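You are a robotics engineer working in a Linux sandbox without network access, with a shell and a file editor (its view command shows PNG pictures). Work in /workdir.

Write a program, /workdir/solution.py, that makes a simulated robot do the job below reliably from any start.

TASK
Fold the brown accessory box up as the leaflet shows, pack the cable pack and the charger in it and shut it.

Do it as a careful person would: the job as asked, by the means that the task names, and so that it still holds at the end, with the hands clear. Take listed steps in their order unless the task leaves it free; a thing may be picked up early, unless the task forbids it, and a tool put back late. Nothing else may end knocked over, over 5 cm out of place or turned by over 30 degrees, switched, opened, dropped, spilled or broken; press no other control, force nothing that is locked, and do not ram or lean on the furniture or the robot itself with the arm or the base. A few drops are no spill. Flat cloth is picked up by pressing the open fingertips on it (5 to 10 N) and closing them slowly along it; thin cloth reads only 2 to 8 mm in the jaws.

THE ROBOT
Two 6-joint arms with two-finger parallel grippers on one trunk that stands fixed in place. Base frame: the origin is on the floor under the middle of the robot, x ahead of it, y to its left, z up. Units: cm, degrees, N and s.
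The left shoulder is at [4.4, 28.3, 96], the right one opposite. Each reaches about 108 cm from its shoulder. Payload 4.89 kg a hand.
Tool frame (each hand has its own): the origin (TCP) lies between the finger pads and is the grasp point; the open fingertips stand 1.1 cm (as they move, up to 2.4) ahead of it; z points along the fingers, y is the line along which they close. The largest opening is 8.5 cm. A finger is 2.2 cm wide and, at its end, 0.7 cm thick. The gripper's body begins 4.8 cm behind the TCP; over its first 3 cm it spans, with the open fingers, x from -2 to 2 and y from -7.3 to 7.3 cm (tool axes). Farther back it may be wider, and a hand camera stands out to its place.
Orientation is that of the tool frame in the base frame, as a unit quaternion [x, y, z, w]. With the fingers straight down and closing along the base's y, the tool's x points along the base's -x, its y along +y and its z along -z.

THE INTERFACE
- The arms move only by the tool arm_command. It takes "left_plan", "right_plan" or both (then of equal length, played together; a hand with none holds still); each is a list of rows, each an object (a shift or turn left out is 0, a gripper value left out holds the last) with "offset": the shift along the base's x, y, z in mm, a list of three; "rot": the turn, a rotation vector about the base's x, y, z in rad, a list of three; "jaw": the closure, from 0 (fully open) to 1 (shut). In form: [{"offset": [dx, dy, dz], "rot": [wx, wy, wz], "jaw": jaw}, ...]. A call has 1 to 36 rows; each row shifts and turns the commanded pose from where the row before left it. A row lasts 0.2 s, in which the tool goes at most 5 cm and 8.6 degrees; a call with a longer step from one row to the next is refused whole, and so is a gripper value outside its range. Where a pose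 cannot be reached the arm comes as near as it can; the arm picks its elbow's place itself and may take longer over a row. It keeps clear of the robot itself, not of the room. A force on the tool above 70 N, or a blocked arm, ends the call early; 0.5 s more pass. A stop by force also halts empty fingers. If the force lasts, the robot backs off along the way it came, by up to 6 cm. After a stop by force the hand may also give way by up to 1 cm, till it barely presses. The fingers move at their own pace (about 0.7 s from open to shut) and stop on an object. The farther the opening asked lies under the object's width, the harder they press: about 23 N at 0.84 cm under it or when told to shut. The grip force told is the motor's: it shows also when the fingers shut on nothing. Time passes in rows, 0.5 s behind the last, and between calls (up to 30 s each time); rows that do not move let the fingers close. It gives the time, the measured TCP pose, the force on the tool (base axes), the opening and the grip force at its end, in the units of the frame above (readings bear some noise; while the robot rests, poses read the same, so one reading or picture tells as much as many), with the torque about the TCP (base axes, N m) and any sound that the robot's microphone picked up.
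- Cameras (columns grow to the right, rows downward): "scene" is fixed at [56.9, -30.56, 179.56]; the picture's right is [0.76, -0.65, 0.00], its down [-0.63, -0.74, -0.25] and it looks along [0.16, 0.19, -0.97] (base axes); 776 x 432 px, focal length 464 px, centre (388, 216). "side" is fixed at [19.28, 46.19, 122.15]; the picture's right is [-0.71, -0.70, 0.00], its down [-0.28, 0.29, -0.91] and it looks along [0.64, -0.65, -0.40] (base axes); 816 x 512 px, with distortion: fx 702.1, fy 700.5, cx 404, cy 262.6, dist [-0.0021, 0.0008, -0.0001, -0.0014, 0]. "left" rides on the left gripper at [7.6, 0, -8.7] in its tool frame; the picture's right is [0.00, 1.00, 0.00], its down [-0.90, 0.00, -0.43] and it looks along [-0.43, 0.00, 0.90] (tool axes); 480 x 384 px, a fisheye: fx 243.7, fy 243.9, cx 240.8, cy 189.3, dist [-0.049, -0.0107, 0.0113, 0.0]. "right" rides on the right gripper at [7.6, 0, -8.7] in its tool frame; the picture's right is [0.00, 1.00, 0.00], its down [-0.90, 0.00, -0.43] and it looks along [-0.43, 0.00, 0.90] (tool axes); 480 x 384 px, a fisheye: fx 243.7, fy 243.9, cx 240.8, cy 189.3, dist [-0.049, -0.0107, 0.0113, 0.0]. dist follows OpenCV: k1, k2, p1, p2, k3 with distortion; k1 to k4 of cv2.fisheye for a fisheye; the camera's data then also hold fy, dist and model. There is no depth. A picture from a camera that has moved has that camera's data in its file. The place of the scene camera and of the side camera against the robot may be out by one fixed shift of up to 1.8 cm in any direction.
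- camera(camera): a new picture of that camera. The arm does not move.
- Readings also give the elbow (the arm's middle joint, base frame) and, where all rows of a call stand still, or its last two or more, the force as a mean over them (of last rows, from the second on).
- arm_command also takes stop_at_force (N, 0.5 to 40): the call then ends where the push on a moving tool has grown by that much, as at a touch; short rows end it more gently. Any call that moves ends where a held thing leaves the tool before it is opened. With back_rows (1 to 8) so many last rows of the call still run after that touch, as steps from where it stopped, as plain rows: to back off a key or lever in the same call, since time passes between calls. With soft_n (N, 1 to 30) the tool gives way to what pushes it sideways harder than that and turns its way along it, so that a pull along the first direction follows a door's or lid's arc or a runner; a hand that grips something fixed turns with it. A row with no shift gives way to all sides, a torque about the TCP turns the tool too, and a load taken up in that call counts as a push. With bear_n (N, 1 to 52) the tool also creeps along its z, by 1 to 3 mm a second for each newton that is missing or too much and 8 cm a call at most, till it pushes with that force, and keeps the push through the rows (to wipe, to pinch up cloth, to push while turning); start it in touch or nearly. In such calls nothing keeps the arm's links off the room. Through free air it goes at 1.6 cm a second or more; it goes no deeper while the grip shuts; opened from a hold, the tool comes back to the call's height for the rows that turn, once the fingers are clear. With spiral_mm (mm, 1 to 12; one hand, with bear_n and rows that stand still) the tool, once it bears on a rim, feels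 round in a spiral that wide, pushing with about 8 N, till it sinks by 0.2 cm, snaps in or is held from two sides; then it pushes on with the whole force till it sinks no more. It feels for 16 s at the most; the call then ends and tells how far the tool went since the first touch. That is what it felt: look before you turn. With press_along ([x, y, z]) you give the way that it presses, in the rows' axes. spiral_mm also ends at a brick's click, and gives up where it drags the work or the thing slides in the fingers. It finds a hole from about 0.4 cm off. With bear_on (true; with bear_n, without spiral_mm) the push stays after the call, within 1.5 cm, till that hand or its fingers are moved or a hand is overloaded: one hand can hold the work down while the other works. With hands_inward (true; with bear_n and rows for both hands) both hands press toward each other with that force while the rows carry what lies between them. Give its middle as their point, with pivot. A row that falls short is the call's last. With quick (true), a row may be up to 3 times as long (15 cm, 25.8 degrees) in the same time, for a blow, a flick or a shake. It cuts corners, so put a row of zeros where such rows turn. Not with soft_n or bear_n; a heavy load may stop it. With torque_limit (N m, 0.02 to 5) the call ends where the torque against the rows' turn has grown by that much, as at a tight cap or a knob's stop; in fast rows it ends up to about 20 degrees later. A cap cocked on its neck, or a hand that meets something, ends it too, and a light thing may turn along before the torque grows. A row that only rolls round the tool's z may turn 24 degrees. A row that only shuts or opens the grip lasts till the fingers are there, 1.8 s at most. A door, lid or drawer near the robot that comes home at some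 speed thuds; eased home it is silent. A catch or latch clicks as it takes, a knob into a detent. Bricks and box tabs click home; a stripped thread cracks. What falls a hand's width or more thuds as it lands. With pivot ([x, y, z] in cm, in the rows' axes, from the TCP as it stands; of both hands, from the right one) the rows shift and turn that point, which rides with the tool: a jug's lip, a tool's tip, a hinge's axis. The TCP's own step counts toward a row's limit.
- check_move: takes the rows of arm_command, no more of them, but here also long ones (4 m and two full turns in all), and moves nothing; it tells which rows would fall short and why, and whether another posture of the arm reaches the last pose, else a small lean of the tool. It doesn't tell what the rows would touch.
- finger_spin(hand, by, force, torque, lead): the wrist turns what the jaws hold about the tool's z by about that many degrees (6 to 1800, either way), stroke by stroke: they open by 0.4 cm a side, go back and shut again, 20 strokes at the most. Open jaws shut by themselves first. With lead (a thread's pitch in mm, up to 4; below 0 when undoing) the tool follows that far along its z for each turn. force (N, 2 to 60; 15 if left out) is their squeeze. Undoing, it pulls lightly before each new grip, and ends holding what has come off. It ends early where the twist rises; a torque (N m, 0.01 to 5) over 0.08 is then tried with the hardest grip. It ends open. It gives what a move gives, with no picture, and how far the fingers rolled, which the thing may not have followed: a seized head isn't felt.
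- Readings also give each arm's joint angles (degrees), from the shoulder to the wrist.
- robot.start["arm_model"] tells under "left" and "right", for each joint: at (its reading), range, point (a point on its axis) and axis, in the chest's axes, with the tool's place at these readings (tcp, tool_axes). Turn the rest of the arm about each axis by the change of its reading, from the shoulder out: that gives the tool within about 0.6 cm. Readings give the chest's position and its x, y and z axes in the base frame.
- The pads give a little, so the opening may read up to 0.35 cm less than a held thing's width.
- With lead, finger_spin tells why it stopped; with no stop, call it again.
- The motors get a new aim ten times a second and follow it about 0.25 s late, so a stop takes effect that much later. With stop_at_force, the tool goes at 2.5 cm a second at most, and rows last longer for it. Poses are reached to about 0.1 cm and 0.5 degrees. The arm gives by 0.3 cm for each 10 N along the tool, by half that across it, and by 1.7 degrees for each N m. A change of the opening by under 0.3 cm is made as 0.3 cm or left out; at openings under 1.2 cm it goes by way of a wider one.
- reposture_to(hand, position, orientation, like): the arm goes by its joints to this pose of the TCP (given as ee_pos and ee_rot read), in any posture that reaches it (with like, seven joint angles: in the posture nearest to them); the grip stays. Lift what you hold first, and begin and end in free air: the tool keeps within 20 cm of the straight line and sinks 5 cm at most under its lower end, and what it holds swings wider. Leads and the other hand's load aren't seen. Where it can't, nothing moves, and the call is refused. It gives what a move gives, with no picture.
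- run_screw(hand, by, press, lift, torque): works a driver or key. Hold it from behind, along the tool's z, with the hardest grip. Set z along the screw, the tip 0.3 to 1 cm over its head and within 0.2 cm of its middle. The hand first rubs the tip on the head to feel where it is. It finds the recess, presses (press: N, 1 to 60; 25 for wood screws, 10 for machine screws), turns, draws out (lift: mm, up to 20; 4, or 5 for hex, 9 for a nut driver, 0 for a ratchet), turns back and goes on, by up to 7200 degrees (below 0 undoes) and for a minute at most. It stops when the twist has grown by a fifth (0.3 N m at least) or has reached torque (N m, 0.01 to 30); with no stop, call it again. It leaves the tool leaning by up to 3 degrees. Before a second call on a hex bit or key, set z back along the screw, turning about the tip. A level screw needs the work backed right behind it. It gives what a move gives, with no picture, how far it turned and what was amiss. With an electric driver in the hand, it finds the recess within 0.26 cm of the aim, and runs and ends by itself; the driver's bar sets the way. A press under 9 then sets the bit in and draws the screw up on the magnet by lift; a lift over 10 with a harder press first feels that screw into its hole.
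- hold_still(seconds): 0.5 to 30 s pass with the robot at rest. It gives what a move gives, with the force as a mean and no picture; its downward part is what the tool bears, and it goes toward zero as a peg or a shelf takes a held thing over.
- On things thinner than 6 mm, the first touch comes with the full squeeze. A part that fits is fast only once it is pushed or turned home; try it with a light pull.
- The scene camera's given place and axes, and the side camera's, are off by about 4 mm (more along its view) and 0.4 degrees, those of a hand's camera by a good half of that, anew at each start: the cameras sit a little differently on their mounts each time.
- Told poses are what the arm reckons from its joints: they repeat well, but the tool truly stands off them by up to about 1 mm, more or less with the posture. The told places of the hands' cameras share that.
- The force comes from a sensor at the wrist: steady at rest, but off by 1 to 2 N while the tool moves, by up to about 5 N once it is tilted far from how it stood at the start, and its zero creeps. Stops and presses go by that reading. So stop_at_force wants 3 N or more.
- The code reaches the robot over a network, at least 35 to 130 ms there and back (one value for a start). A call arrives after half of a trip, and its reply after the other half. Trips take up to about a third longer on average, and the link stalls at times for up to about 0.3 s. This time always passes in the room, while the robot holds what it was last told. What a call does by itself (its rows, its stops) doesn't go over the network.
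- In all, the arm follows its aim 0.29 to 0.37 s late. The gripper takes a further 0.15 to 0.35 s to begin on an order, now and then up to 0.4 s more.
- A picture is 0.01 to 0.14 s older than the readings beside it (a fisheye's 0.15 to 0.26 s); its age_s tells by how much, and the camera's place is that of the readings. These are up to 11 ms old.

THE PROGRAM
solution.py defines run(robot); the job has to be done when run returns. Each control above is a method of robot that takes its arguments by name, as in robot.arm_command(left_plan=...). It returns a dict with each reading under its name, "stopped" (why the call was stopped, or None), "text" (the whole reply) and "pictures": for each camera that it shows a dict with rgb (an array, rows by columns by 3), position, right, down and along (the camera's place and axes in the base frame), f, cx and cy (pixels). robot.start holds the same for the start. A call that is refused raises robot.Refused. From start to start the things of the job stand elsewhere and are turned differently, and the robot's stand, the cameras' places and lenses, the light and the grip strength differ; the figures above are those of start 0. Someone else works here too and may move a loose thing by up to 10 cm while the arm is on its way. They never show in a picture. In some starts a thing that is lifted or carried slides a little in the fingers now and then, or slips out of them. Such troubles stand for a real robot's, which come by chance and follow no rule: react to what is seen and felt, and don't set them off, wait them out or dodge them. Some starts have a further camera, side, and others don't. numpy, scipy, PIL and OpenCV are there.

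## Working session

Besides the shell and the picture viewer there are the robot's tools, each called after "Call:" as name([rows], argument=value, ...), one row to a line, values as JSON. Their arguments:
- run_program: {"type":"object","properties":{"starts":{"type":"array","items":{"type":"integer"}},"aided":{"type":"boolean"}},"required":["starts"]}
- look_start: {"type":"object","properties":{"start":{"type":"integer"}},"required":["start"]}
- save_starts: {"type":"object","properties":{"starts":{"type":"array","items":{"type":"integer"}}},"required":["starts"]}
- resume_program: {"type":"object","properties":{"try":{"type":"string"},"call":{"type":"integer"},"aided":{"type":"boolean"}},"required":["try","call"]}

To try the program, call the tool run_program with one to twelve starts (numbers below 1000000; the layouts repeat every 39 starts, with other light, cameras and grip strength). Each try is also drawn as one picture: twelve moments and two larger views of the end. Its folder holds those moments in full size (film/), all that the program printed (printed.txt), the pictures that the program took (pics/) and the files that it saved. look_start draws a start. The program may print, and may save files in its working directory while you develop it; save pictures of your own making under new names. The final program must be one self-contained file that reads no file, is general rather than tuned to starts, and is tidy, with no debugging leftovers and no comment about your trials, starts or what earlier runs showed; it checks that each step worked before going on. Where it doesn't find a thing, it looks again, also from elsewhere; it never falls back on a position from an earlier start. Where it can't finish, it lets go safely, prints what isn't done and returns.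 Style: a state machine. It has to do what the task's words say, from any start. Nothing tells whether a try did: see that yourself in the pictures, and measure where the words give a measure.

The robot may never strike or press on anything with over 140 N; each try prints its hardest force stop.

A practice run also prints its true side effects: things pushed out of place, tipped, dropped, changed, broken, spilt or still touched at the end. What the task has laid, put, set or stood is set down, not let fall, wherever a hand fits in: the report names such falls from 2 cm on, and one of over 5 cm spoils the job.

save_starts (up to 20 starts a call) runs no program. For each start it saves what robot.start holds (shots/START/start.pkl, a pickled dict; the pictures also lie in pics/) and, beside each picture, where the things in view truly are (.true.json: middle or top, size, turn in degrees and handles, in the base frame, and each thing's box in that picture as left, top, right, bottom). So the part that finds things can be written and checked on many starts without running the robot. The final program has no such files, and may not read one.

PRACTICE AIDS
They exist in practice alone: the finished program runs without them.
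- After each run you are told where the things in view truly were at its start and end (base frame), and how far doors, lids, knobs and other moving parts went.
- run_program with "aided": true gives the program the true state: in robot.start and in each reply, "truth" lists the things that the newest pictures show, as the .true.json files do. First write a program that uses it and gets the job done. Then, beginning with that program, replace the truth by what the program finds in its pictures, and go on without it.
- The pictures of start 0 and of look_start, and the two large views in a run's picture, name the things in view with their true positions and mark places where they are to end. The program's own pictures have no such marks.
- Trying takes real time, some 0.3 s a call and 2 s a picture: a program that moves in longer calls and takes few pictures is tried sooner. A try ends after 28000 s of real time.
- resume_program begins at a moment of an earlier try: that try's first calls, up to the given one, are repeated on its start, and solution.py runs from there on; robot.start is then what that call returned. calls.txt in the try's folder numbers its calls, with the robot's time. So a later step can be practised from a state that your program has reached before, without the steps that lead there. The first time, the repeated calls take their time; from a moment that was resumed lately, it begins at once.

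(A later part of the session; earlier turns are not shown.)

```bash
cd /workdir; ls runs/003_start32 runs/003_start32/*/; cat runs/003_start32/calls.txt | cut -c1-200; grep -v -E '^(left_|chest|right_elbow|right_wrist)' runs/003_start32/printed.txt | cut -c1-700 | head -60
```

```text
runs/003_start32:
calls.txt
film
film.png
pics
printed.txt
solution.py

runs/003_start32/film/:
00_0s.png
01_6s.png
02_6s.png
03_12s.png
04_12s.png
05_18s.png
06_18s.png
07_23s.png
08_23s.png
09_28s.png
10_28s.png
11_31s.png

runs/003_start32/pics/:
000_left.json
000_left.png
000_right.json
000_right.png
000_scene.json
000_scene.png
000_side.json
000_side.png
005_right.json
005_right.png
024_side.json
024_side.png
1 1.1 s arm_command
2 6.5 s arm_command
3 9.0 s arm_command
4 9.1 s camera
5 11.8 s arm_command
6 15.0 s arm_command
7 16.3 s arm_command
8 17.7 s arm_command
9 19.0 s arm_command
10 20.3 s arm_command
11 21.6 s arm_command
12 23.0 s arm_command
13 24.4 s arm_command
14 25.7 s arm_command
15 26.6 s arm_command
16 27.5 s arm_command
17 28.4 s arm_command
18 29.4 s arm_command
19 29.4 s camera
20 31.0 s arm_command
[{'name': 'brown accessory box', 'centre': [72.2, -2.2, 74.1], 'size': [20.3, 16.3, 0.3], 'yaw': -173.0, 'tilt': 0, 'foot_top_z': [74.0, 74.3]}, {'name': 'cable pack', 'centre': [65.1, 30.9, 75.0], 'size': [4.5, 10.5, 2.0], 'yaw': 96.0, 'tilt': 0, 'foot_top_z': [74.0, 76.0]}, {'name': 'brown accessory box inside', 'top': [72.2, -2.3, 74.3], 'size': [17.6, 12.6], 'yaw': -173.0}, {'name': 'charger', 'centre': [81.3, 21.9, 75.1], 'size': [4.4, 6.6, 2.3], 'yaw': -127.0, 'tilt': 0, 'foot_top_z': [74.0, 76.3]}, {'name': 'brown accessory box right back ear', 'centre': [60.8, -14.4, 74.1], 'handles': [[61.5, -16.6, 74.1]], 'moves': 'turns', 'axis': [-0.99, -0.12, 0.0], 'pivot':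 [60.4, -11.5, 74.1], 
['Refused', 'start']
time_s: 1.1
right_ee_pos: [60.05, -20.01, 100.07]
right_ee_rot: [0.0, 1.0, 0.002, -0.001]
right_ft_force: [-0.1, -0.1, -0.3]
right_grip_width: 0.0
right_finger_force: 23.7
right_joint angles: [8.8, 13.4, 0.0, 96.0, 109.3, 89.8, 8.7]
right joints allow a turn about the tool's z of: [160.0, -180.0]
['stopped', 'text', 'time_s', 'left_ee_pos', 'left_ee_rot', 'left_ft_force', 'left_wrist_torque', 'left_grip_width', 'left_finger_force', 'left_joint angles', 'left_elbow', 'right_ee_pos', 'right_ee_rot', 'right_ft_force', 'right_wrist_torque', 'right_grip_width', 'right_finger_force', 'right_joint angles', 'right_elbow', "right joints allow a turn about the tool's z of", 'chest position', 'chest axes', 'truth', 'pictures'] [] 2.303061008453369
([72.2, -2.2, 74.1], -173.0, 0) bw=-0 fw=-0 iw=-0 lbe=0 llw=0 l=0 lf=0 rbe=0 rfe=-0 rlw=0 rs=0 wt=-0
 right t 6.5 cmd [ 60. -20. 100.] pos [60.0, -19.97, 99.99] F [0.1, 0.5, -0.8] w 0.0 []
time_s: 6.5
right_ee_pos: [60.0, -19.97, 99.99]
right_ee_rot: [1.0, -0.01, 0.0, 0.003]
right_ft_force: [0.1, 0.5, -0.8]
right_grip_width: 0.0
right_finger_force: 24.0
right_joint angles: [9.0, 13.4, 0.0, 96.1, 109.6, 90.3, -169.9]
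right joints allow a turn about the tool's z of: [340.0, 0.0]
 right t 9.0 cmd [ 92. -14.  92.] pos [92.04, -13.95, 92.06] F [-1.8, 1.7, -2.6] w 8.51 []
time_s: 9.0
right_ee_pos: [92.04, -13.95, 92.06]
right_ee_rot: [0.821, -0.007, 0.571, -0.004]
right_ft_force: [-1.8, 1.7, -2.6]
right_grip_width: 8.51
right_finger_force: 0.0
right_joint angles: [12.7, 58.3, 0.0, 75.6, 203.2, 101.9, -174.6]
right joints allow a turn about the tool's z of: [350.0, 0.0]
taken ['stopped', 'text', 'taken', 'truth', 'pictures'] 0.5116119384765625
 right t 11.8 cmd [72. -3. 82.] pos [72.05, -2.96, 82.03] F [0.5, 0.7, -0.3] w 0.0 []
STOP stopped in row 2 (right hand): the force on the tool changed by as much as was asked; the commanded pose now lies on the row's line, as far along as the tool got
 right t 15.0 cmd [72.05 -2.97 76.71] pos [72.05, -2.97, 76.71] F [0.8, -0.1, 0.6] w 0.0 []
time_s: 15.0
right_ee_pos: [72.05, -2.97, 76.71]
right_ee_rot: [1.0, -0.011, 0.001, 0.001]
right_ft_force: [0.8, -0.1, 0.6]
right_grip_width: 0.0
right_finger_force: 21.2
right_joint angles: [20.5, 50.9, 0.0, 73.0, 124.1, 90.1, -158.3]
right joints allow a turn about the tool's z of: [330.0, -10.0]
stopped in row 2 (right hand): the force on the tool changed by as much as was asked; the commanded pose now lies on the row's line, as far along as the tool got
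 right t 16.3 cmd [72.05 -2.97 76.71] pos [72.05, -2.97, 76.71] F [0.3, -0.2, 0.1] w 0.0 []
 right t 17.7 cmd [72.05 -2.97 76.51] pos [72.05, -2.97, 76.7] F [-0.8, -0.8, 4.0] w 0.0 []
 right t 19.0 cmd [72.05 -2.97 76.31] pos [72.05, -2.97, 76.69] F [-1.9, -1.1, 7.8] w 0.0 []
 right t 20.3 cmd [72.05 -2.97 76.11] pos [72.05, -2.97, 76.69] F [-3.1, -1.9, 11.9] w 0.0 []
 right t 21.6 cmd [72.05 -2.97 75.91] pos [72.05, -2.97, 76.68] F [-4.5, -2.5, 16.0] w 0.0 []
 right t 23.0 cmd [72.05 -2.97 75.91] pos [72.05, -2.97, 76.68] F [-4.5, -2.5, 15.6] w 0.0 []
 right t 24.4 cmd [72.05 -2.97 75.91] pos [72.05, -2.97, 76.68] F [-4.3, -2.1, 16.1] w 0.0 []
 right t 25.7 cmd [72.05 -2.97 76.31] pos [72.05, -2.97, 76.69] F [-2.0, -1.3, 8.4] w 0.0 []
 right t 26.6 cmd [71.55 -2.97 76.31] pos [71.8, -2.97, 76.69] F [4.5, 0.2, 6.4] w 0.0 []
([72.2, -2.2, 74.1], -173.0, 0) bw=0 fw=0 iw=-0 lbe=0 lfe=0 ls=0 l=-0 rbe=0 rfe=0 rlw=0 rs=0 wt=-0
 right t 27.5 cmd [71.05 -2.97 76.31] pos [71.32, -2.99, 76.7] F [4.5, 0.8, 7.2] w 0.0 []
([72.2, -2.2, 74.1], -173.0, 0) bw=0 fw=0 iw=-0 lbe=0 lfe=0 ls=0 l=-0 rbe=0 rfe=0 rlw=0 rs=0 wt=-0
 right t 28.4 cmd [70.55 -2.97 76.31] pos [70.77, -3.01, 76.69] F [3.6, -0.5, 6.2] w 0.0 []
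([72.2, -2.2, 74.1], -173.0, 0) bw=0 fw=0 iw=-0 lbe=0 lfe=0 ls=0 l=-0 rbe=0 rfe=0 rlw=0 rs=0 wt=-0
 right t 29.4 cmd [70.05 -2.97 76.31] pos [70.32, -3.0, 76.7] F [4.6, 0.3, 6.3] w 0.0 []
([72.2, -2.2, 74.1], -173.0, 0) bw=0 fw=0 iw=-0 lbe=0 lfe=0 ls=0 l=-0 rbe=0 rfe=0 rlw=0 rs=0 wt=-0
([72.2, -2.2, 74.1], -173.0, 0) bw=0 fw=0 iw=-0 lbe=0 lfe=0 ls=0 l=-0 rbe=0 rfe=0 rlw=0 rs=0 wt=-0
```

View /workdir/runs/003_start32/film.png

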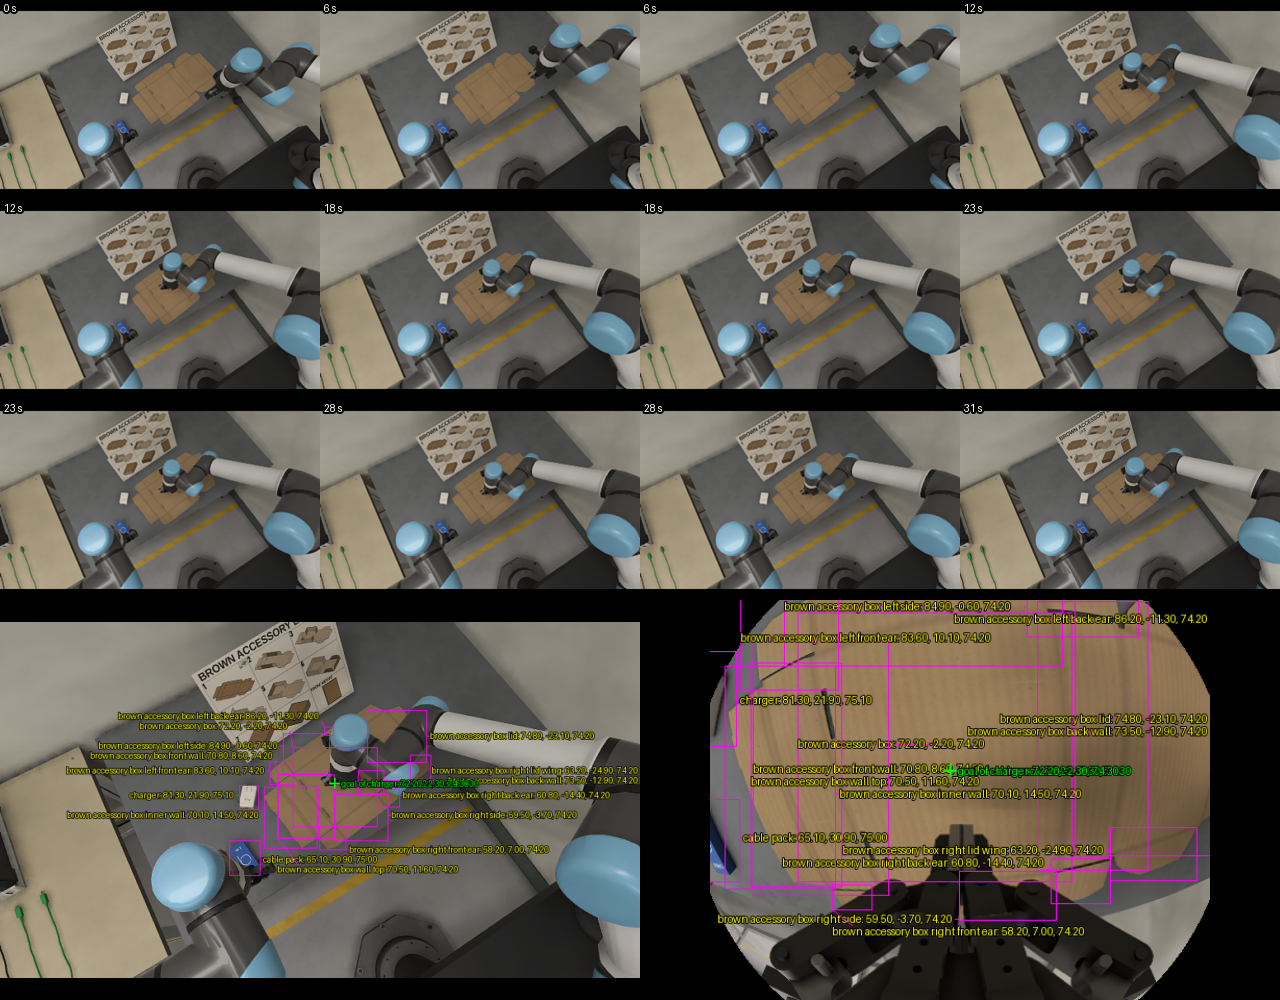

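```bash
cd /workdir; python -c "
from PIL import Image
Image.open('runs/003_start32/pics/005_right.png').resize((1440,1152),Image.LANCZOS).save('v/a.png')"
```

```text
(no output)
```

View /workdir/v/a.png

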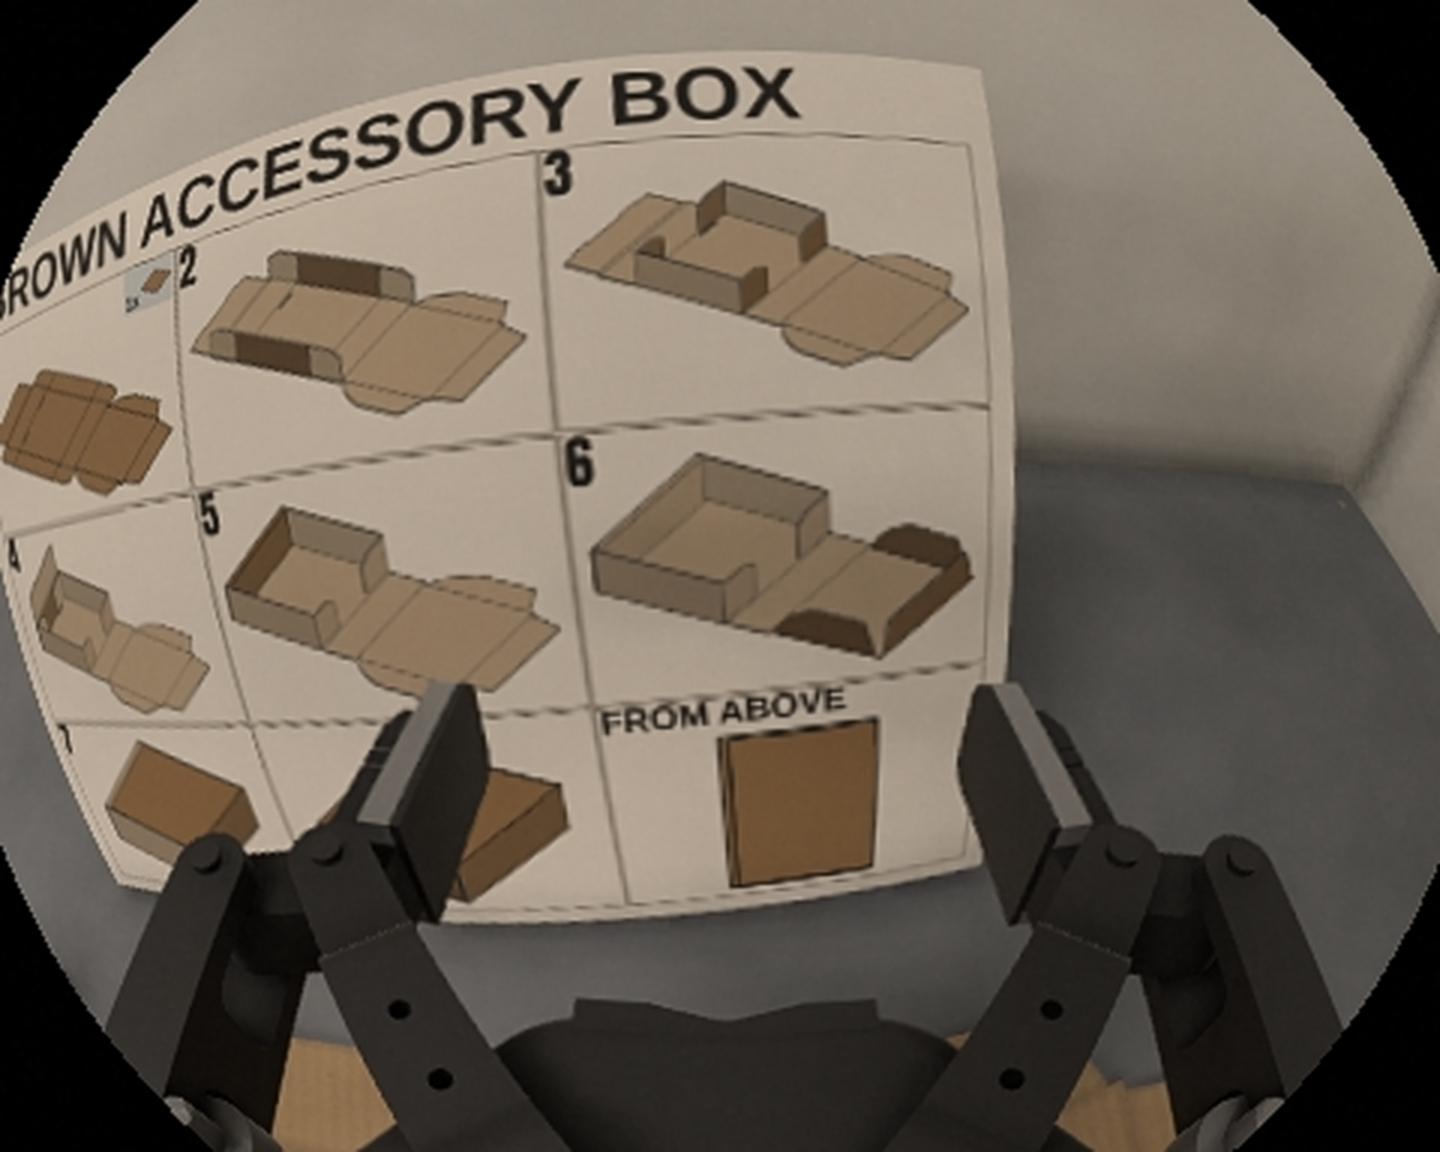

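View /workdir/runs/003_start32/pics/024_side.png

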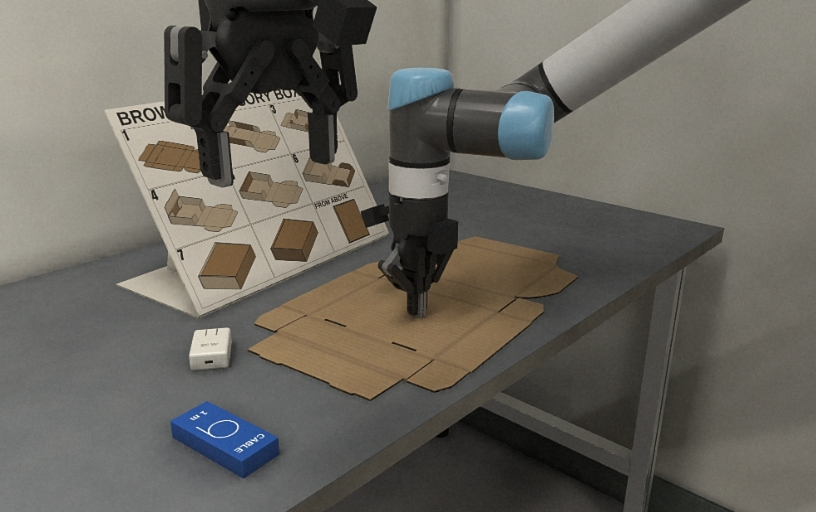

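```bash
cd /workdir; cat > lib0.py <<'E'
import numpy as np, pickle, time
from scipy.spatial.transform import Rotation as Rot, Slerp
DOWN=Rot.from_quat([0,1,0,0])
def rz(a): return Rot.from_euler('z',a,degrees=True)
def rx(a): return Rot.from_euler('x',a,degrees=True)
def ry(a): return Rot.from_euler('y',a,degrees=True)
def sd(a): return np.sin(np.radians(a))
def cd(a): return np.cos(np.radians(a))
H=('left','right'); L,R_='left','right'
def cam(az): return rz(az-180)*DOWN   # camera towards azimuth az
def T(rep):
    t=rep['truth']
    return {x['name'].replace('brown accessory box ','').replace('brown accessory ',''):x for x in t}
def angles(rep):
    t=T(rep); b=t.get('box',{})
    return str((b.get('centre'),b.get('yaw'),b.get('tilt')))+' '+' '.join(''.join(w[0] for w in k.split())+'=%g'%v['now'] for k,v in sorted(t.items()) if 'now' in v and abs(v['now'])>0.4)
PIV={'back wall':(0,-8.15),'front wall':(0,8.15),'left side':(10.15,0),'right side':(-10.15,0)}
class B:
    def __init__(s,robot):
        s.r=robot; s.last=robot.start
        if 'left_ee_pos' not in s.last: s.last=robot.hold_still(seconds=0.5)
        s.sync(); s.F=rz(0); s.o=np.array([0,0,74.])
    def locate(s):
        t=T(s.last); A=[(0,0)];Bp=[t['box']['centre'][:2]]
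        for k,p in PIV.items():
            if k in t: A.append(p);Bp.append(t[k]['pivot'][:2])
        A=np.array(A,float);Bp=np.array(Bp);a0,b0=A.mean(0),Bp.mean(0);M=(A-a0).T@(Bp-b0)
        a=np.degrees(np.arctan2(M[0,1]-M[1,0],M[0,0]+M[1,1]));s.F=rz(a);s.o=np.r_[b0,74.]-s.F.apply(np.r_[a0,0])
    def sync(s):
        s.p={h:np.array(s.last[h+'_ee_pos'],float) for h in H}
        s.R={h:Rot.from_quat(s.last[h+'_ee_rot']) for h in H}
    def tip(s,h,meas=False):
        p,R=(np.array(s.last[h+'_ee_pos']),Rot.from_quat(s.last[h+'_ee_rot'])) if meas else (s.p[h],s.R[h])
        return s.F.inv().apply(p+R.apply([0,0,2.4])-s.o)
    def rot(s,h): return s.F.inv()*s.R[h]
    def path(s,step=4.5,astep=8,hold=0,**kw):
        # left=[(tip,R,jaw),...] in the box frame
        P={h:kw.pop(h) for h in H if h in kw}; rows={h:[] for h in P}; trace={h:[] for h in P}
        for i in range(max(len(v) for v in P.values())):
            D={};n=1
            for h in P:
                w=tuple(P[h][i])+(None,None) if i<len(P[h]) else (None,None,None)
                R=s.R[h] if w[1] is None else s.F*w[1]
                p=s.o+s.F.apply(s.tip(h) if w[0] is None else np.array(w[0],float))-R.apply([0,0,2.4])
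                d=p-s.p[h];r=(R*s.R[h].inv()).as_rotvec();D[h]=(d,r,w[2]);s.p[h]=p;s.R[h]=R
                n=int(max(n,np.ceil(np.linalg.norm(d)/step),np.ceil(np.degrees(np.linalg.norm(r))/astep)))
            for h,(d,r,j) in D.items():
                row={'offset':(d*10/n).tolist(),'rot':(r/n).tolist()}
                if j is not None: row['jaw']=float(j)
                rows[h]+=[row]*n
        for h in P: rows[h]+=[{'offset':[0,0,0]}]*hold
        N=len(rows[h])
        for i in range(0,N,36):
            s.last=s.r.arm_command(**{h+'_plan':rows[h][i:i+36] for h in P},**kw)
            extra=[l for l in s.last['text'].split('\n') if not l.startswith(('left','right','chest','time_s'))]
            if extra: print('  >>',' | '.join(extra)[:260])
            if s.last['stopped']:
                for h in P: s.p[h]=np.array(s.last[h+'_ee_pos'],float); s.R[h]=Rot.from_quat(s.last[h+'_ee_rot'])
                break
        return s.last
    def go(s,h,p=None,R=None,jaw=None,**kw): return s.path(**{h:[(p,R,jaw)]},**kw)
    def by(s,h,d,**kw): return s.go(h,s.tip(h)+d,**kw)
    def show(s,h,tag=''):
        l=s.last; print(tag,h[0],'t',l['time_s'],'cmd',s.tip(h).round(2),'at',s.tip(h,1).round(2),'F',s.F.inv().apply(l[h+'_ft_force']).round(1),'w',l[h+'_grip_width'],angles(l))
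    def pic(s,*cs):
        for c in cs: r=s.r.camera(camera=c)
        return r
np.set_printoptions(suppress=True)
E
cat lib0.py > solution.py; cat >> solution.py <<'E'
def run(robot):
    b=B(robot); b.locate()
    b.path(left=[([3,4,12],rx(-15)*cam(90),1)],right=[([-18,-3,12],cam(180),1)])
    b.path(left=[([3,4,2],)],right=[([-18,-3,1.5],)])
    b.by(L,[0,0,-3],stop_at_force=4,step=.3); b.show(L)
    b.by(L,[0,0,-.8],hold=2); b.show(L)
    b.by(R_,[0,0,-3],stop_at_force=4,step=.3); b.show(R_)
    b.by(R_,[0,0,.08],hold=2); b.show(R_)
    z0=b.tip(R_)[2]
    for u in(-16.9,-16.7,-16.5,-16.3):
        b.go(R_,[u,-3,z0],hold=2); b.show(R_)
    for a in (3,6,10,15,20,30,40):
        b.go(R_,[-10.15-1.1-5.05*cd(a),-3,z0+5.05*sd(a)],hold=2); b.show(R_,a)
    b.pic('side','right')
    b.go(R_,[-15,-3,1],hold=2); b.show(R_,'down')
    b.go(R_,[-17,-3,1],hold=2); b.show(R_,'rel')
E
```

```text
(no output)
```

Call:
run_program(starts=[32], aided=true)

```text
start 32: the program ran to its end; ended at 28 s after 21 calls; force stops 0; side effects: ab box is still touched; picture: runs/004_start32/film.png
truly, at the start (base frame, cm): brown accessory box middle [72.2, -2.2, 74.1], turned -173.0 degrees; cable pack middle [65.1, 30.9, 75.0], turned 96.0 degrees; brown accessory box inside top [72.2, -2.3, 74.3], turned -173.0 degrees; charger middle [81.3, 21.9, 75.1], turned -127.0 degrees; brown accessory box right back ear middle [60.8, -14.4, 74.1], turned to 0.0 degrees (shut 90.0, open 0.0); brown accessory box right lid wing middle [63.2, -24.9, 74.1], turned to 0.0 degrees (shut 90.0, open 0.0); brown accessory box right side middle [59.5, -3.7, 74.1], turned to 0.0 degrees (shut 90.0, open 0.0); brown accessory box back wall middle [73.5, -12.9, 74.1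], turned to -0.0 degrees (shut 90.0, open 0.0); brown accessory box lid middle [74.8, -23.1, 74.1], turned to 0.0 degrees (shut 90.0, open 0.0); brown accessory box right front ear middle [58.2, 6.9, 74.1], turned to -0.0 degrees (shut 90.0, open 0.0); brown accessory box inner wall middle [70.1, 14.5, 74.1], turned to -0.0 degrees (shut 90.0, open 0.0); brown accessory box lid flap middle [76.0, -32.9, 74.1], turned to 0.0 degrees (shut 90.0, open 0.0); brown accessory box wall top middle [70.5, 11.6, 74.1], turned to -0.0 degrees (shut 90.0, open 0.0); brown accessory box front wall middle [70.8, 8.6, 74.1], turned to -0.0 degrees (shut 90.0, open 0.0); brown accessory box left back ear middle [86.2, -11.3, 74.1], turned to 0.0 degrees (shut 90.0, open 0.0); brown accessory box left lid wing middle [86.5, -22.0, 74.1], turned to 0.0 degrees (shut 90.0, open 0.0)
truly, at the end (base frame, cm): brown accessory box middle [72.5, -2.1, 74.1], turned -173.0 degrees; cable pack middle [65.1, 30.9, 75.0], turned 96.0 degrees; brown accessory box inside top [72.5, -2.3, 74.3], turned -173.0 degrees; charger middle [81.3, 21.9, 75.1], turned -127.0 degrees; brown accessory box right side middle [59.7, -3.7, 74.2], turned to 0.6 degrees (shut 90.0, open 0.0); brown accessory box front wall middle [71.1, 8.6, 74.2], turned to 0.0 degrees (shut 90.0, open 0.0); brown accessory box right back ear middle [61.1, -14.4, 74.2], turned to 0.0 degrees (shut 90.0, open 0.0); brown accessory box wall top middle [70.8, 11.6, 74.2], turned to -0.0 degrees (shut 90.0, open 0.0); brown accessory box left side middle [85.2, -0.6, 74.2], turned to 0.0 degrees (shut 90.0, open 0.0); brown accessory box left front ear middle [83.8, 10.1, 74.2], turned to 0.0 degrees (shut 90.0, open 0.0); brown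 accessory box inner wall middle [70.4, 14.5, 74.2], turned to -0.0 degrees (shut 90.0, open 0.0); brown accessory box right front ear middle [58.4, 7.0, 74.2], turned to 0.0 degrees (shut 90.0, open 0.0); brown accessory box back wall middle [73.8, -12.9, 74.1], turned to -0.0 degrees (shut 90.0, open 0.0); brown accessory box left back ear middle [86.5, -11.2, 74.2], turned to 0.0 degrees (shut 90.0, open 0.0); brown accessory box right lid wing middle [63.4, -24.9, 74.2], turned to 0.0 degrees (shut 90.0, open 0.0); brown accessory box lid middle [75.0, -23.1, 74.1], turned to 0.0 degrees (shut 90.0, open 0.0)
truly, parts that move: brown accessory box right back ear turns from 90 (shut) to 0 (open) degrees: 0 at the start, 0 to 0 on the way, 0 at the end; brown accessory box right lid wing turns from 90 (shut) to 0 (open) degrees: 0 at the start, 0 to 0 on the way, 0 at the end; brown accessory box right side turns from 90 (shut) to 0 (open) degrees: 0 at the start, 0 to 0.6 on the way, 0.6 at the end; brown accessory box back wall turns from 90 (shut) to 0 (open) degrees: -0 at the start, -0 to -0 on the way, -0 at the end; brown accessory box lid turns from 90 (shut) to 0 (open) degrees: 0 at the start, 0 to 0 on the way, 0 at the end; brown accessory box right front ear turns from 90 (shut) to 0 (open) degrees: -0 at the start, -0 to -0 on the way, 0 at the end; brown accessory box inner wall turns from 90 (shut) to 0 (open) degrees: -0 at the start, -0 to -0 on the way, -0 at the end; brown accessory box lid flap turns from 90 (shut) to 0 (open) degrees: 0 at the start, 0 to 0 on the way, 0 at the end
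  >> stopped in row 7 (left hand): the force on the tool changed by as much as was asked; the commanded pose now lies on the row's line, as far along as the tool got
 l t 6.2 cmd [2.93 4.02 0.63] at [2.93 4.02 0.63] F [ 0.1 -0.2  1.6] w 0.0 ([72.2, -2.2, 74.1], -173.0, 0) 
 l t 7.5 cmd [ 2.93  4.02 -0.17] at [2.93 4.02 0.59] F [-4.5  1.1 15.8] w 0.0 ([72.2, -2.2, 74.1], -173.0, 0) 
  >> stopped in row 7 (right hand): the force on the tool changed by as much as was asked; the commanded pose now lies on the row's line, as far along as the tool got
 r t 9.5 cmd [-18.02  -3.06  -0.01] at [-18.02  -3.06  -0.01] F [0.1 0.4 1.2] w 0.0 ([72.2, -2.2, 74.1], -173.0, 0) 
 r t 10.9 cmd [-18.02  -3.06   0.07] at [-18.02  -3.06  -0.01] F [-0.1  0.1 -0.1] w 0.0 ([72.2, -2.2, 74.1], -173.0, 0) 
 r t 12.2 cmd [-16.9   -3.     0.07] at [-16.88  -3.01   0.02] F [-0.3  0.1 -0.2] w 0.0 ([72.2, -2.2, 74.1], -173.0, 0) 
 r t 13.5 cmd [-16.7   -3.     0.07] at [-16.71  -3.02   0.  ] F [-0.4  0.1 -0.1] w 0.0 ([72.2, -2.2, 74.1], -173.0, 0) 
 r t 14.9 cmd [-16.5   -3.     0.07] at [-16.48  -3.06   0.01] F [-1.8  0.4  0.4] w 0.0 ([72.2, -2.2, 74.1], -173.0, 0) 
 r t 16.2 cmd [-16.3   -3.     0.07] at [-16.27  -3.03   0.06] F [-1.3 -0.6 -0.1] w 0.0 ([72.5, -2.1, 74.2], -173.0, 0) 
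3 r t 17.5 cmd [-16.29  -3.     0.33] at [-16.28  -3.01   0.26] F [-0.1 -0.6 -0.2] w 0.0 ([72.5, -2.1, 74.1], -173.0, 0) rs=0.6
6 r t 18.8 cmd [-16.27  -3.     0.6 ] at [-16.24  -3.01   0.58] F [-0.5 -0.4 -0.7] w 0.0 ([72.5, -2.1, 74.1], -173.0, 0) rs=0.6
10 r t 20.2 cmd [-16.22  -3.     0.95] at [-16.17  -3.02   0.95] F [ 0.6  0.2 -0.5] w 0.0 ([72.5, -2.1, 74.1], -173.0, 0) rs=0.6
15 r t 21.5 cmd [-16.13  -3.     1.38] at [-16.04  -3.01   1.36] F [ 0.6  0.2 -0.4] w 0.0 ([72.5, -2.1, 74.1], -173.0, 0) rs=0.6
20 r t 22.8 cmd [-16.   -3.    1.8] at [-15.94  -3.08   1.77] F [ 0.1  0.1 -0.1] w 0.0 ([72.5, -2.1, 74.1], -173.0, 0) rs=0.6
30 r t 24.1 cmd [-15.62  -3.     2.6 ] at [-15.53  -3.     2.58] F [-0.8  0.2  0.3] w 0.0 ([72.5, -2.1, 74.1], -173.0, 0) rs=0.6
40 r t 25.5 cmd [-15.12  -3.     3.32] at [-15.1   -3.02   3.29] F [ 0.7 -0.2 -0.6] w 0.0 ([72.5, -2.1, 74.1], -173.0, 0) rs=0.6
down r t 27.0 cmd [-15.  -3.   1.] at [-14.97  -3.06   0.99] F [-0.1  0.2  1.1] w 0.0 ([72.5, -2.1, 74.1], -173.0, 0) rs=0.6
rel r t 28.4 cmd [-17.  -3.   1.] at [-16.99  -3.03   0.98] F [ 0.8  0.2 -0.3] w 0.0 ([72.5, -2.1, 74.1], -173.0, 0) rs=0.6
```

```bash
cd /workdir; cat lib0.py > solution.py; cat >> solution.py <<'E'
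def run(robot):
    b=B(robot); b.locate()
    b.path(left=[([3,4,12],rx(-15)*cam(90),1)],right=[([-18,-3,12],cam(180),1)])
    b.path(left=[([3,4,2],)],right=[([-18,-3,1.5],)])
    b.go(R_,[-18,-3,.1],hold=2); b.show(R_)
    for u in(-16.7,-16.5,-16.3,-16.1):
        b.go(R_,[u,-3,.1],hold=0); b.show(R_,'free')
    b.go(R_,[-18,-3,2])
    b.by(L,[0,0,-3],stop_at_force=4,step=.3); b.show(L)
    for dz in(.3,.5,.7):
        b.by(L,[0,0,-dz],hold=2); b.show(L)
        for d in([1.5,0,0],[-1.5,0,0],[0,1.5,0],[0,-1.5,0]):
            b.by(L,d,step=.4); b.show(L,d)
    b.locate()
    b.go(R_,[-18,-3,.1],hold=2); b.show(R_)
    for u in(-16.7,-16.5,-16.3,-16.1,-15.9):
        b.go(R_,[u,-3,.1],hold=2); b.show(R_);b.show(L)
    for a in (3,6,10,15,20,30,40):
        b.go(R_,[-10.15-.7-5.05*cd(a),-3,.1+5.05*sd(a)],hold=0); b.show(R_,a)
    b.show(L)
    b.pic('side','right')
E
```

```text
(no output)
```

Call:
run_program(starts=[32], aided=true)

```text
start 32: the program ran to its end; ended at 50 s after 39 calls; force stops 0; side effects: ab box is still touched; picture: runs/005_start32/film.png
truly, at the start (base frame, cm): brown accessory box middle [72.2, -2.2, 74.1], turned -173.0 degrees; cable pack middle [65.1, 30.9, 75.0], turned 96.0 degrees; brown accessory box inside top [72.2, -2.3, 74.3], turned -173.0 degrees; charger middle [81.3, 21.9, 75.1], turned -127.0 degrees; brown accessory box right back ear middle [60.8, -14.4, 74.1], turned to 0.0 degrees (shut 90.0, open 0.0); brown accessory box right lid wing middle [63.2, -24.9, 74.1], turned to 0.0 degrees (shut 90.0, open 0.0); brown accessory box right side middle [59.5, -3.7, 74.1], turned to 0.0 degrees (shut 90.0, open 0.0); brown accessory box back wall middle [73.5, -12.9, 74.1], turned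 to -0.0 degrees (shut 90.0, open 0.0); brown accessory box lid middle [74.8, -23.1, 74.1], turned to 0.0 degrees (shut 90.0, open 0.0); brown accessory box right front ear middle [58.2, 6.9, 74.1], turned to -0.0 degrees (shut 90.0, open 0.0); brown accessory box inner wall middle [70.1, 14.5, 74.1], turned to -0.0 degrees (shut 90.0, open 0.0); brown accessory box lid flap middle [76.0, -32.9, 74.1], turned to 0.0 degrees (shut 90.0, open 0.0); brown accessory box wall top middle [70.5, 11.6, 74.1], turned to -0.0 degrees (shut 90.0, open 0.0); brown accessory box front wall middle [70.8, 8.6, 74.1], turned to -0.0 degrees (shut 90.0, open 0.0); brown accessory box left back ear middle [86.2, -11.3, 74.1], turned to 0.0 degrees (shut 90.0, open 0.0); brown accessory box left lid wing middle [86.5, -22.0, 74.1], turned to 0.0 degrees (shut 90.0, open 0.0)
truly, at the end (base frame, cm): brown accessory box middle [72.8, -2.3, 74.1], turned -173.0 degrees; cable pack middle [65.1, 30.9, 75.0], turned 96.0 degrees; brown accessory box inside top [72.8, -2.4, 74.3], turned -173.0 degrees; charger middle [81.3, 21.9, 75.1], turned -127.0 degrees; brown accessory box right side middle [60.1, -3.9, 74.2], turned to 0.1 degrees (shut 90.0, open 0.0); brown accessory box front wall middle [71.4, 8.5, 74.2], turned to 0.0 degrees (shut 90.0, open 0.0); brown accessory box wall top middle [71.0, 11.4, 74.2], turned to -0.0 degrees (shut 90.0, open 0.0); brown accessory box right back ear middle [61.4, -14.6, 74.2], turned to 0.0 degrees (shut 90.0, open 0.0); brown accessory box left side middle [85.5, -0.6, 74.2], turned to 0.0 degrees (shut 90.0, open 0.0); brown accessory box left front ear middle [84.1, 10.0, 74.2], turned to 0.0 degrees (shut 90.0, open 0.0); brown accessory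 box inner wall middle [70.6, 14.4, 74.2], turned to -0.0 degrees (shut 90.0, open 0.0); brown accessory box right front ear middle [58.7, 6.8, 74.2], turned to 0.0 degrees (shut 90.0, open 0.0); brown accessory box back wall middle [74.1, -13.0, 74.2], turned to 0.0 degrees (shut 90.0, open 0.0); brown accessory box left back ear middle [86.8, -11.3, 74.2], turned to 0.0 degrees (shut 90.0, open 0.0); brown accessory box right lid wing middle [63.8, -25.0, 74.2], turned to 0.0 degrees (shut 90.0, open 0.0); brown accessory box lid middle [75.4, -23.2, 74.2], turned to -0.0 degrees (shut 90.0, open 0.0)
truly, parts that move: brown accessory box right back ear turns from 90 (shut) to 0 (open) degrees: 0 at the start, 0 to 0 on the way, 0 at the end; brown accessory box right lid wing turns from 90 (shut) to 0 (open) degrees: 0 at the start, 0 to 0 on the way, 0 at the end; brown accessory box right side turns from 90 (shut) to 0 (open) degrees: 0 at the start, 0 to 12.2 on the way, 0.1 at the end; brown accessory box back wall turns from 90 (shut) to 0 (open) degrees: -0 at the start, -0 to -0 on the way, 0 at the end; brown accessory box lid turns from 90 (shut) to 0 (open) degrees: 0 at the start, 0 to 0 on the way, -0 at the end; brown accessory box right front ear turns from 90 (shut) to 0 (open) degrees: -0 at the start, -0 to -0 on the way, 0 at the end; brown accessory box inner wall turns from 90 (shut) to 0 (open) degrees: -0 at the start, -0 to -0 on the way, -0 at the end; brown accessory box lid flap turns from 90 (shut) to 0 (open) degrees: 0 at the start, 0 to 0 on the way, 0 at the end
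8  5.51 -0.87] at [3.24 4.79 0.6 ] F [  3.2 -14.6  25.6] w 0.0 ([72.6, -2.1, 74.1], -173.0, 0) 
[0, -1.5, 0] l t 34.8 cmd [ 2.98  4.01 -0.87] at [3.24 4.58 0.55] F [-0.9 16.  27.8] w 0.0 ([72.6, -2.1, 74.1], -173.0, 0) 
 r t 36.1 cmd [-18.   -3.    0.1] at [-17.99  -3.07   0.1 ] F [-0.4 -0.3  0.3] w 0.0 ([72.6, -2.1, 74.1], -173.0, 0) 
 r t 37.4 cmd [-16.7  -3.    0.1] at [-16.74  -3.05   0.13] F [ 0.   0.2 -0.5] w 0.0 ([72.6, -2.2, 74.1], -173.0, 0) 
 l t 37.4 cmd [ 2.53  3.97 -0.87] at [2.79 4.54 0.54] F [-0.6 15.3 28.2] w 0.0 ([72.6, -2.2, 74.1], -173.0, 0) 
 r t 38.8 cmd [-16.5  -3.    0.1] at [-16.54  -3.08   0.07] F [-0.2 -0.7  0.3] w 0.0 ([72.6, -2.2, 74.1], -173.0, 0) 
 l t 38.8 cmd [ 2.53  3.97 -0.87] at [2.79 4.53 0.54] F [-0.6 15.3 27.8] w 0.0 ([72.6, -2.2, 74.1], -173.0, 0) 
 r t 40.1 cmd [-16.3  -3.    0.1] at [-16.54  -3.09   0.07] F [-4.2 -0.8  0.3] w 0.0 ([72.6, -2.2, 74.1], -173.0, 0) 
 l t 40.1 cmd [ 2.53  3.97 -0.87] at [2.79 4.52 0.54] F [-0.3 15.2 27.5] w 0.0 ([72.6, -2.2, 74.1], -173.0, 0) 
 r t 41.4 cmd [-16.1  -3.    0.1] at [-16.54  -3.09   0.08] F [-12.3  -2.5   2.3] w 0.0 ([72.6, -2.2, 74.1], -173.0, 0) 
 l t 41.4 cmd [ 2.53  3.97 -0.87] at [2.79 4.52 0.54] F [ 0.2 15.1 27.2] w 0.0 ([72.6, -2.2, 74.1], -173.0, 0) 
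 r t 42.7 cmd [-15.9  -3.    0.1] at [-16.49  -3.1    0.06] F [-17.   -3.2   3.1] w 0.0 ([72.6, -2.2, 74.1], -173.0, 0) 
 l t 42.7 cmd [ 2.53  3.97 -0.87] at [2.8  4.51 0.54] F [ 0.7 14.5 26.7] w 0.0 ([72.6, -2.2, 74.1], -173.0, 0) 
3 r t 43.6 cmd [-15.89  -3.     0.36] at [-16.45  -3.16   0.1 ] F [-15.3  -4.3  -0.6] w 0.0 ([72.7, -2.2, 74.1], -173.0, 0) rs=0.5
6 r t 44.6 cmd [-15.87  -3.     0.63] at [-16.43  -3.17   0.45] F [-14.3  -4.1  -1.2] w 0.0 ([72.7, -2.2, 74.1], -173.0, 0) rs=3.9
10 r t 45.5 cmd [-15.82  -3.     0.98] at [-16.34  -3.24   0.79] F [-13.   -4.6   0.1] w 0.0 ([72.7, -2.2, 74.1], -173.0, 0) rs=8
15 r t 46.4 cmd [-15.73  -3.     1.41] at [-16.28  -3.23   1.18] F [-14.4  -5.6  -1.5] w 0.0 ([72.7, -2.2, 74.1], -173.0, 0) rs=12.2
20 r t 47.5 cmd [-15.6   -3.     1.83] at [-15.59  -3.04   1.79] F [-0.5 -0.1 -0.8] w 0.0 ([72.8, -2.3, 74.1], -173.0, 0) 
30 r t 48.4 cmd [-15.22  -3.     2.62] at [-15.26  -3.08   2.62] F [ 0.3 -0.2 -0.9] w 0.0 ([72.8, -2.3, 74.1], -173.0, 0) 
40 r t 49.4 cmd [-14.72  -3.     3.35] at [-14.75  -3.09   3.31] F [-0.2  0.5 -1.1] w 0.0 ([72.8, -2.3, 74.1], -173.0, 0) 
 l t 49.4 cmd [ 2.53  3.97 -0.87] at [2.85 4.44 0.58] F [ 1.  11.7 27.6] w 0.0 ([72.8, -2.3, 74.1], -173.0, 0)
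```

```bash
cd /workdir; head -24 runs/005_start32/printed.txt
```

```text
 r t 5.8 cmd [-18.   -3.    0.1] at [-17.96  -3.05   0.06] F [ 0.2 -0.1  0.6] w 0.0 ([72.2, -2.2, 74.1], -173.0, 0) 
free r t 6.8 cmd [-16.7  -3.    0.1] at [-16.67  -3.08   0.08] F [-0.2 -0.8  0.3] w 0.0 ([72.2, -2.2, 74.1], -173.0, 0) 
free r t 7.7 cmd [-16.5  -3.    0.1] at [-16.48  -3.06   0.07] F [ 0.2 -0.1 -0.2] w 0.0 ([72.3, -2.2, 74.2], -173.0, 0) 
free r t 8.6 cmd [-16.3  -3.    0.1] at [-16.34  -3.04   0.08] F [-1.  -0.7 -0.3] w 0.0 ([72.4, -2.1, 74.2], -173.0, 0) 
free r t 9.6 cmd [-16.1  -3.    0.1] at [-16.14  -3.11   0.05] F [-1.1 -0.3  0. ] w 0.0 ([72.6, -2.1, 74.2], -173.0, 0) 
  >> stopped in row 7 (left hand): the force on the tool changed by as much as was asked; the commanded pose now lies on the row's line, as far along as the tool got
 l t 12.5 cmd [2.98 4.01 0.63] at [2.98 4.01 0.63] F [-0.8 -0.5  1.8] w 0.0 ([72.6, -2.1, 74.1], -173.0, 0) 
 l t 13.8 cmd [2.98 4.01 0.33] at [2.98 4.01 0.61] F [-2.3  0.2  6.8] w 0.0 ([72.6, -2.1, 74.1], -173.0, 0) 
[1.5, 0, 0] l t 15.4 cmd [4.48 4.01 0.33] at [4.3  3.96 0.61] F [-5.   0.7  7. ] w 0.0 ([72.6, -2.1, 74.1], -173.0, 0) 
[-1.5, 0, 0] l t 16.9 cmd [2.98 4.01 0.33] at [3.05 4.02 0.61] F [2.1 0.1 6.1] w 0.0 ([72.6, -2.1, 74.1], -173.0, 0) 
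[0, 1.5, 0] l t 18.4 cmd [2.98 5.51 0.33] at [2.91 5.33 0.64] F [-0.3 -3.5  5.4] w 0.0 ([72.6, -2.1, 74.1], -173.0, 0) 
[0, -1.5, 0] l t 19.9 cmd [2.98 4.01 0.33] at [2.98 4.18 0.61] F [-2.5  4.2  7.8] w 0.0 ([72.6, -2.1, 74.1], -173.0, 0) 
 l t 21.3 cmd [ 2.98  4.01 -0.17] at [2.99 4.13 0.57] F [-3.9  3.4 16.8] w 0.0 ([72.6, -2.1, 74.1], -173.0, 0) 
[1.5, 0, 0] l t 22.8 cmd [ 4.48  4.01 -0.17] at [4.11 3.92 0.59] F [-11.5  -0.4  17.8] w 0.0 ([72.6, -2.1, 74.1], -173.0, 0) 
[-1.5, 0, 0] l t 24.3 cmd [ 2.98  4.01 -0.17] at [3.39 3.98 0.59] F [ 7.2  0.  13.2] w 0.0 ([72.6, -2.1, 74.1], -173.0, 0) 
[0, 1.5, 0] l t 25.8 cmd [ 2.98  5.51 -0.17] at [3.03 5.09 0.62] F [-0.1 -8.2 13.8] w 0.0 ([72.6, -2.1, 74.1], -173.0, 0) 
[0, -1.5, 0] l t 27.3 cmd [ 2.98  4.01 -0.17] at [3.13 4.31 0.61] F [-0.9  9.3 15.5] w 0.0 ([72.6, -2.1, 74.1], -173.0, 0) 
 l t 28.7 cmd [ 2.98  4.01 -0.87] at [3.14 4.31 0.58] F [-2.3 10.4 27.9] w 0.0 ([72.6, -2.1, 74.1], -173.0, 0) 
[1.5, 0, 0] l t 30.2 cmd [ 4.48  4.01 -0.87] at [4.01 3.98 0.58] F [-19.7   3.   32. ] w 0.0 ([72.6, -2.1, 74.1], -173.0, 0) 
[-1.5, 0, 0] l t 31.7 cmd [ 2.98  4.01 -0.87] at [3.79 4.   0.6 ] F [14.3 -0.7 24.3] w 0.0 ([72.6, -2.1, 74.1], -173.0, 0) 
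[0, 1.5, 0] l t 33.2 cmd [ 2.98  5.51 -0.87] at [3.24 4.79 0.6 ] F [  3.2 -14.6  25.6] w 0.0 ([72.6, -2.1, 74.1], -173.0, 0) 
[0, -1.5, 0] l t 34.8 cmd [ 2.98  4.01 -0.87] at [3.24 4.58 0.55] F [-0.9 16.  27.8] w 0.0 ([72.6, -2.1, 74.1], -173.0, 0) 
 r t 36.1 cmd [-18.   -3.    0.1] at [-17.99  -3.07   0.1 ] F [-0.4 -0.3  0.3] w 0.0 ([72.6, -2.1, 74.1], -173.0, 0) 
 r t 37.4 cmd [-16.7  -3.    0.1] at [-16.74  -3.05   0.13] F [ 0.   0.2 -0.5] w 0.0 ([72.6, -2.2, 74.1], -173.0, 0) 
```

```bash
cd /workdir; cat > kin.py <<'E'
import numpy as np
BASE={'left':np.array([6,42,96.]),'right':np.array([6,-42,96.])}
LAT={'left':-13.4,'right':13.4}
EZ=np.array([0,0,1.])
def chain(h,p,M):
    """joint points and axes for TCP p, tool matrix M; None if out of reach"""
    z=M[:,2]; W=p-24.2*z; w=W-BASE[h]; r=np.hypot(w[0],w[1])
    az=np.arctan2(w[1],w[0])-np.arcsin(LAT[h]/r)
    d=np.array([np.cos(az),np.sin(az),0]); n=np.array([-d[1],d[0],0])
    a5=np.cross(z,n); s5=np.linalg.norm(a5); a5/=s5
    P5=W-10*a5; P4=P5-LAT[h]*n; e=P4-BASE[h]; x,y=e@d,e[2]; D=np.hypot(x,y)
    c=(42.5**2+D*D-39.2**2)/(2*42.5*D)
    up=np.arctan2(y,x)+np.arccos(min(c,1))
    E=BASE[h]+42.5*(np.cos(up)*d+np.sin(up)*EZ)
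    return dict(pts=[BASE[h],BASE[h],E,P4,P5,W],axes=[EZ,n,n,n,a5,z],D=D,s5=s5,n=n,d=d)
def jac(h,p,M,at):
    c=chain(h,p,M)
    return np.array([np.r_[np.cross(a,at-q),a] for q,a in zip(c['pts'],c['axes'])]).T
E
python - <<'E'
import sys,re; sys.path.insert(0,'/workdir')
from lib0 import *; from kin import *
from scipy.optimize import nnls
F=rz(7);A=[];y=[]
for run in('004','005'):
  for l in open(f'/workdir/runs/{run}_start32/printed.txt'):
    m=re.search(r'([lr]) t ([\d.]+) cmd \[(.*?)\] at \[(.*?)\] F \[(.*?)\]',l)
    if not m: continue
    c,a,f=[np.array(m.group(i).split(),float) for i in(3,4,5)]
    if np.linalg.norm(f)<4: continue
    h={'l':'left','r':'right'}[m.group(1)]
    R=F*(rx(-15)*cam(90) if h=='left' else cam(180)); tip=F.apply(a)+[72.4,-2.2,74]
    J=jac(h,tip-R.apply([0,0,2.4]),R.as_matrix(),tip)[:3]; f=F.apply(f)
    B_=np.array([J[:,i]*(J[:,i]@f) for i in range(6)]).T
    A.append(np.c_[B_[:,:5],f]); y.append(F.apply(a-c))
A=np.vstack(A);y=np.hstack(y)
x,r=nnls(A,y);print(x*1e6,np.std(A@x-y),np.std(y))
A2=np.c_[A[:,:3].sum(1),A[:,3:5].sum(1)];x,r=nnls(A2,y);print(x*1e6,np.std(A2@x-y))
E
```

```text
[    2.23120252     2.9325702      1.95354732     0.
     0.09033727 31586.17528872] 0.044067641853969906 0.5684384989402258
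[6.04429514 0.        ] 0.252238892138694
```

```bash
cd /workdir; cat >> lib0.py <<'E'
def give(b,h,tip,R,f):
    Rw=b.F*R; t=b.o+b.F.apply(tip); J=jac(h,t-Rw.apply([0,0,2.4]),Rw.as_matrix(),t)[:3,:3]
    C=J@np.diag([2.2e-6,2.9e-6,2e-6])@J.T+0.0316*np.eye(3)
    return np.array(tip)+b.F.inv().apply(C@b.F.apply(f))
E
cat > mk.sh <<'E'
#!/bin/bash
cd /workdir; cat kin.py lib0.py - > solution.py
E
chmod +x mk.sh; ./mk.sh <<'E'
def run(robot):
    b=B(robot); b.locate()
    RL=rx(-15)*cam(90);RR=cam(180)
    b.path(left=[([3,4,12],RL,1)],right=[([-18,2,12],RR,1)])
    b.path(left=[([3,4,2],)],right=[([-18,2,1.5],)])
    b.go(L,[3,4,.65]);b.go(L,give(b,L,[3,4,.6],RL,[0,0,-22]),hold=2); b.show(L)
    b.go(R_,[-17,2,.05]); b.go(R_,[-16.6,2,.05],hold=2); b.show(R_)
    b.go(R_,give(b,R_,[-16.57,2,.03],RR,[10,0,0]),hold=2); b.show(R_)
    for a in (2,4,7,10,14,18,24,30,40,50):
        e=np.array([-10.15-5.32*cd(a)-.15*sd(a),2,.15+5.32*sd(a)-.15*cd(a)])
        f=10 if a<20 else 5
        b.go(R_,give(b,R_,e+[-1.1,0,0],RR,[f*cd(a)+1.5*sd(a),0,-f*sd(a)+1.5*cd(a)]),hold=3); b.show(R_,a)
    b.pic('side','right')
    for u in range(4):
        b.by(R_,[-.5,0,-.8],hold=3); b.show(R_,'down')
    b.by(R_,[-2,0,0],hold=3); b.show(R_,'rel')
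    b.go(R_,hold=30); b.show(R_,'rel')
E
```

```text
(no output)
```

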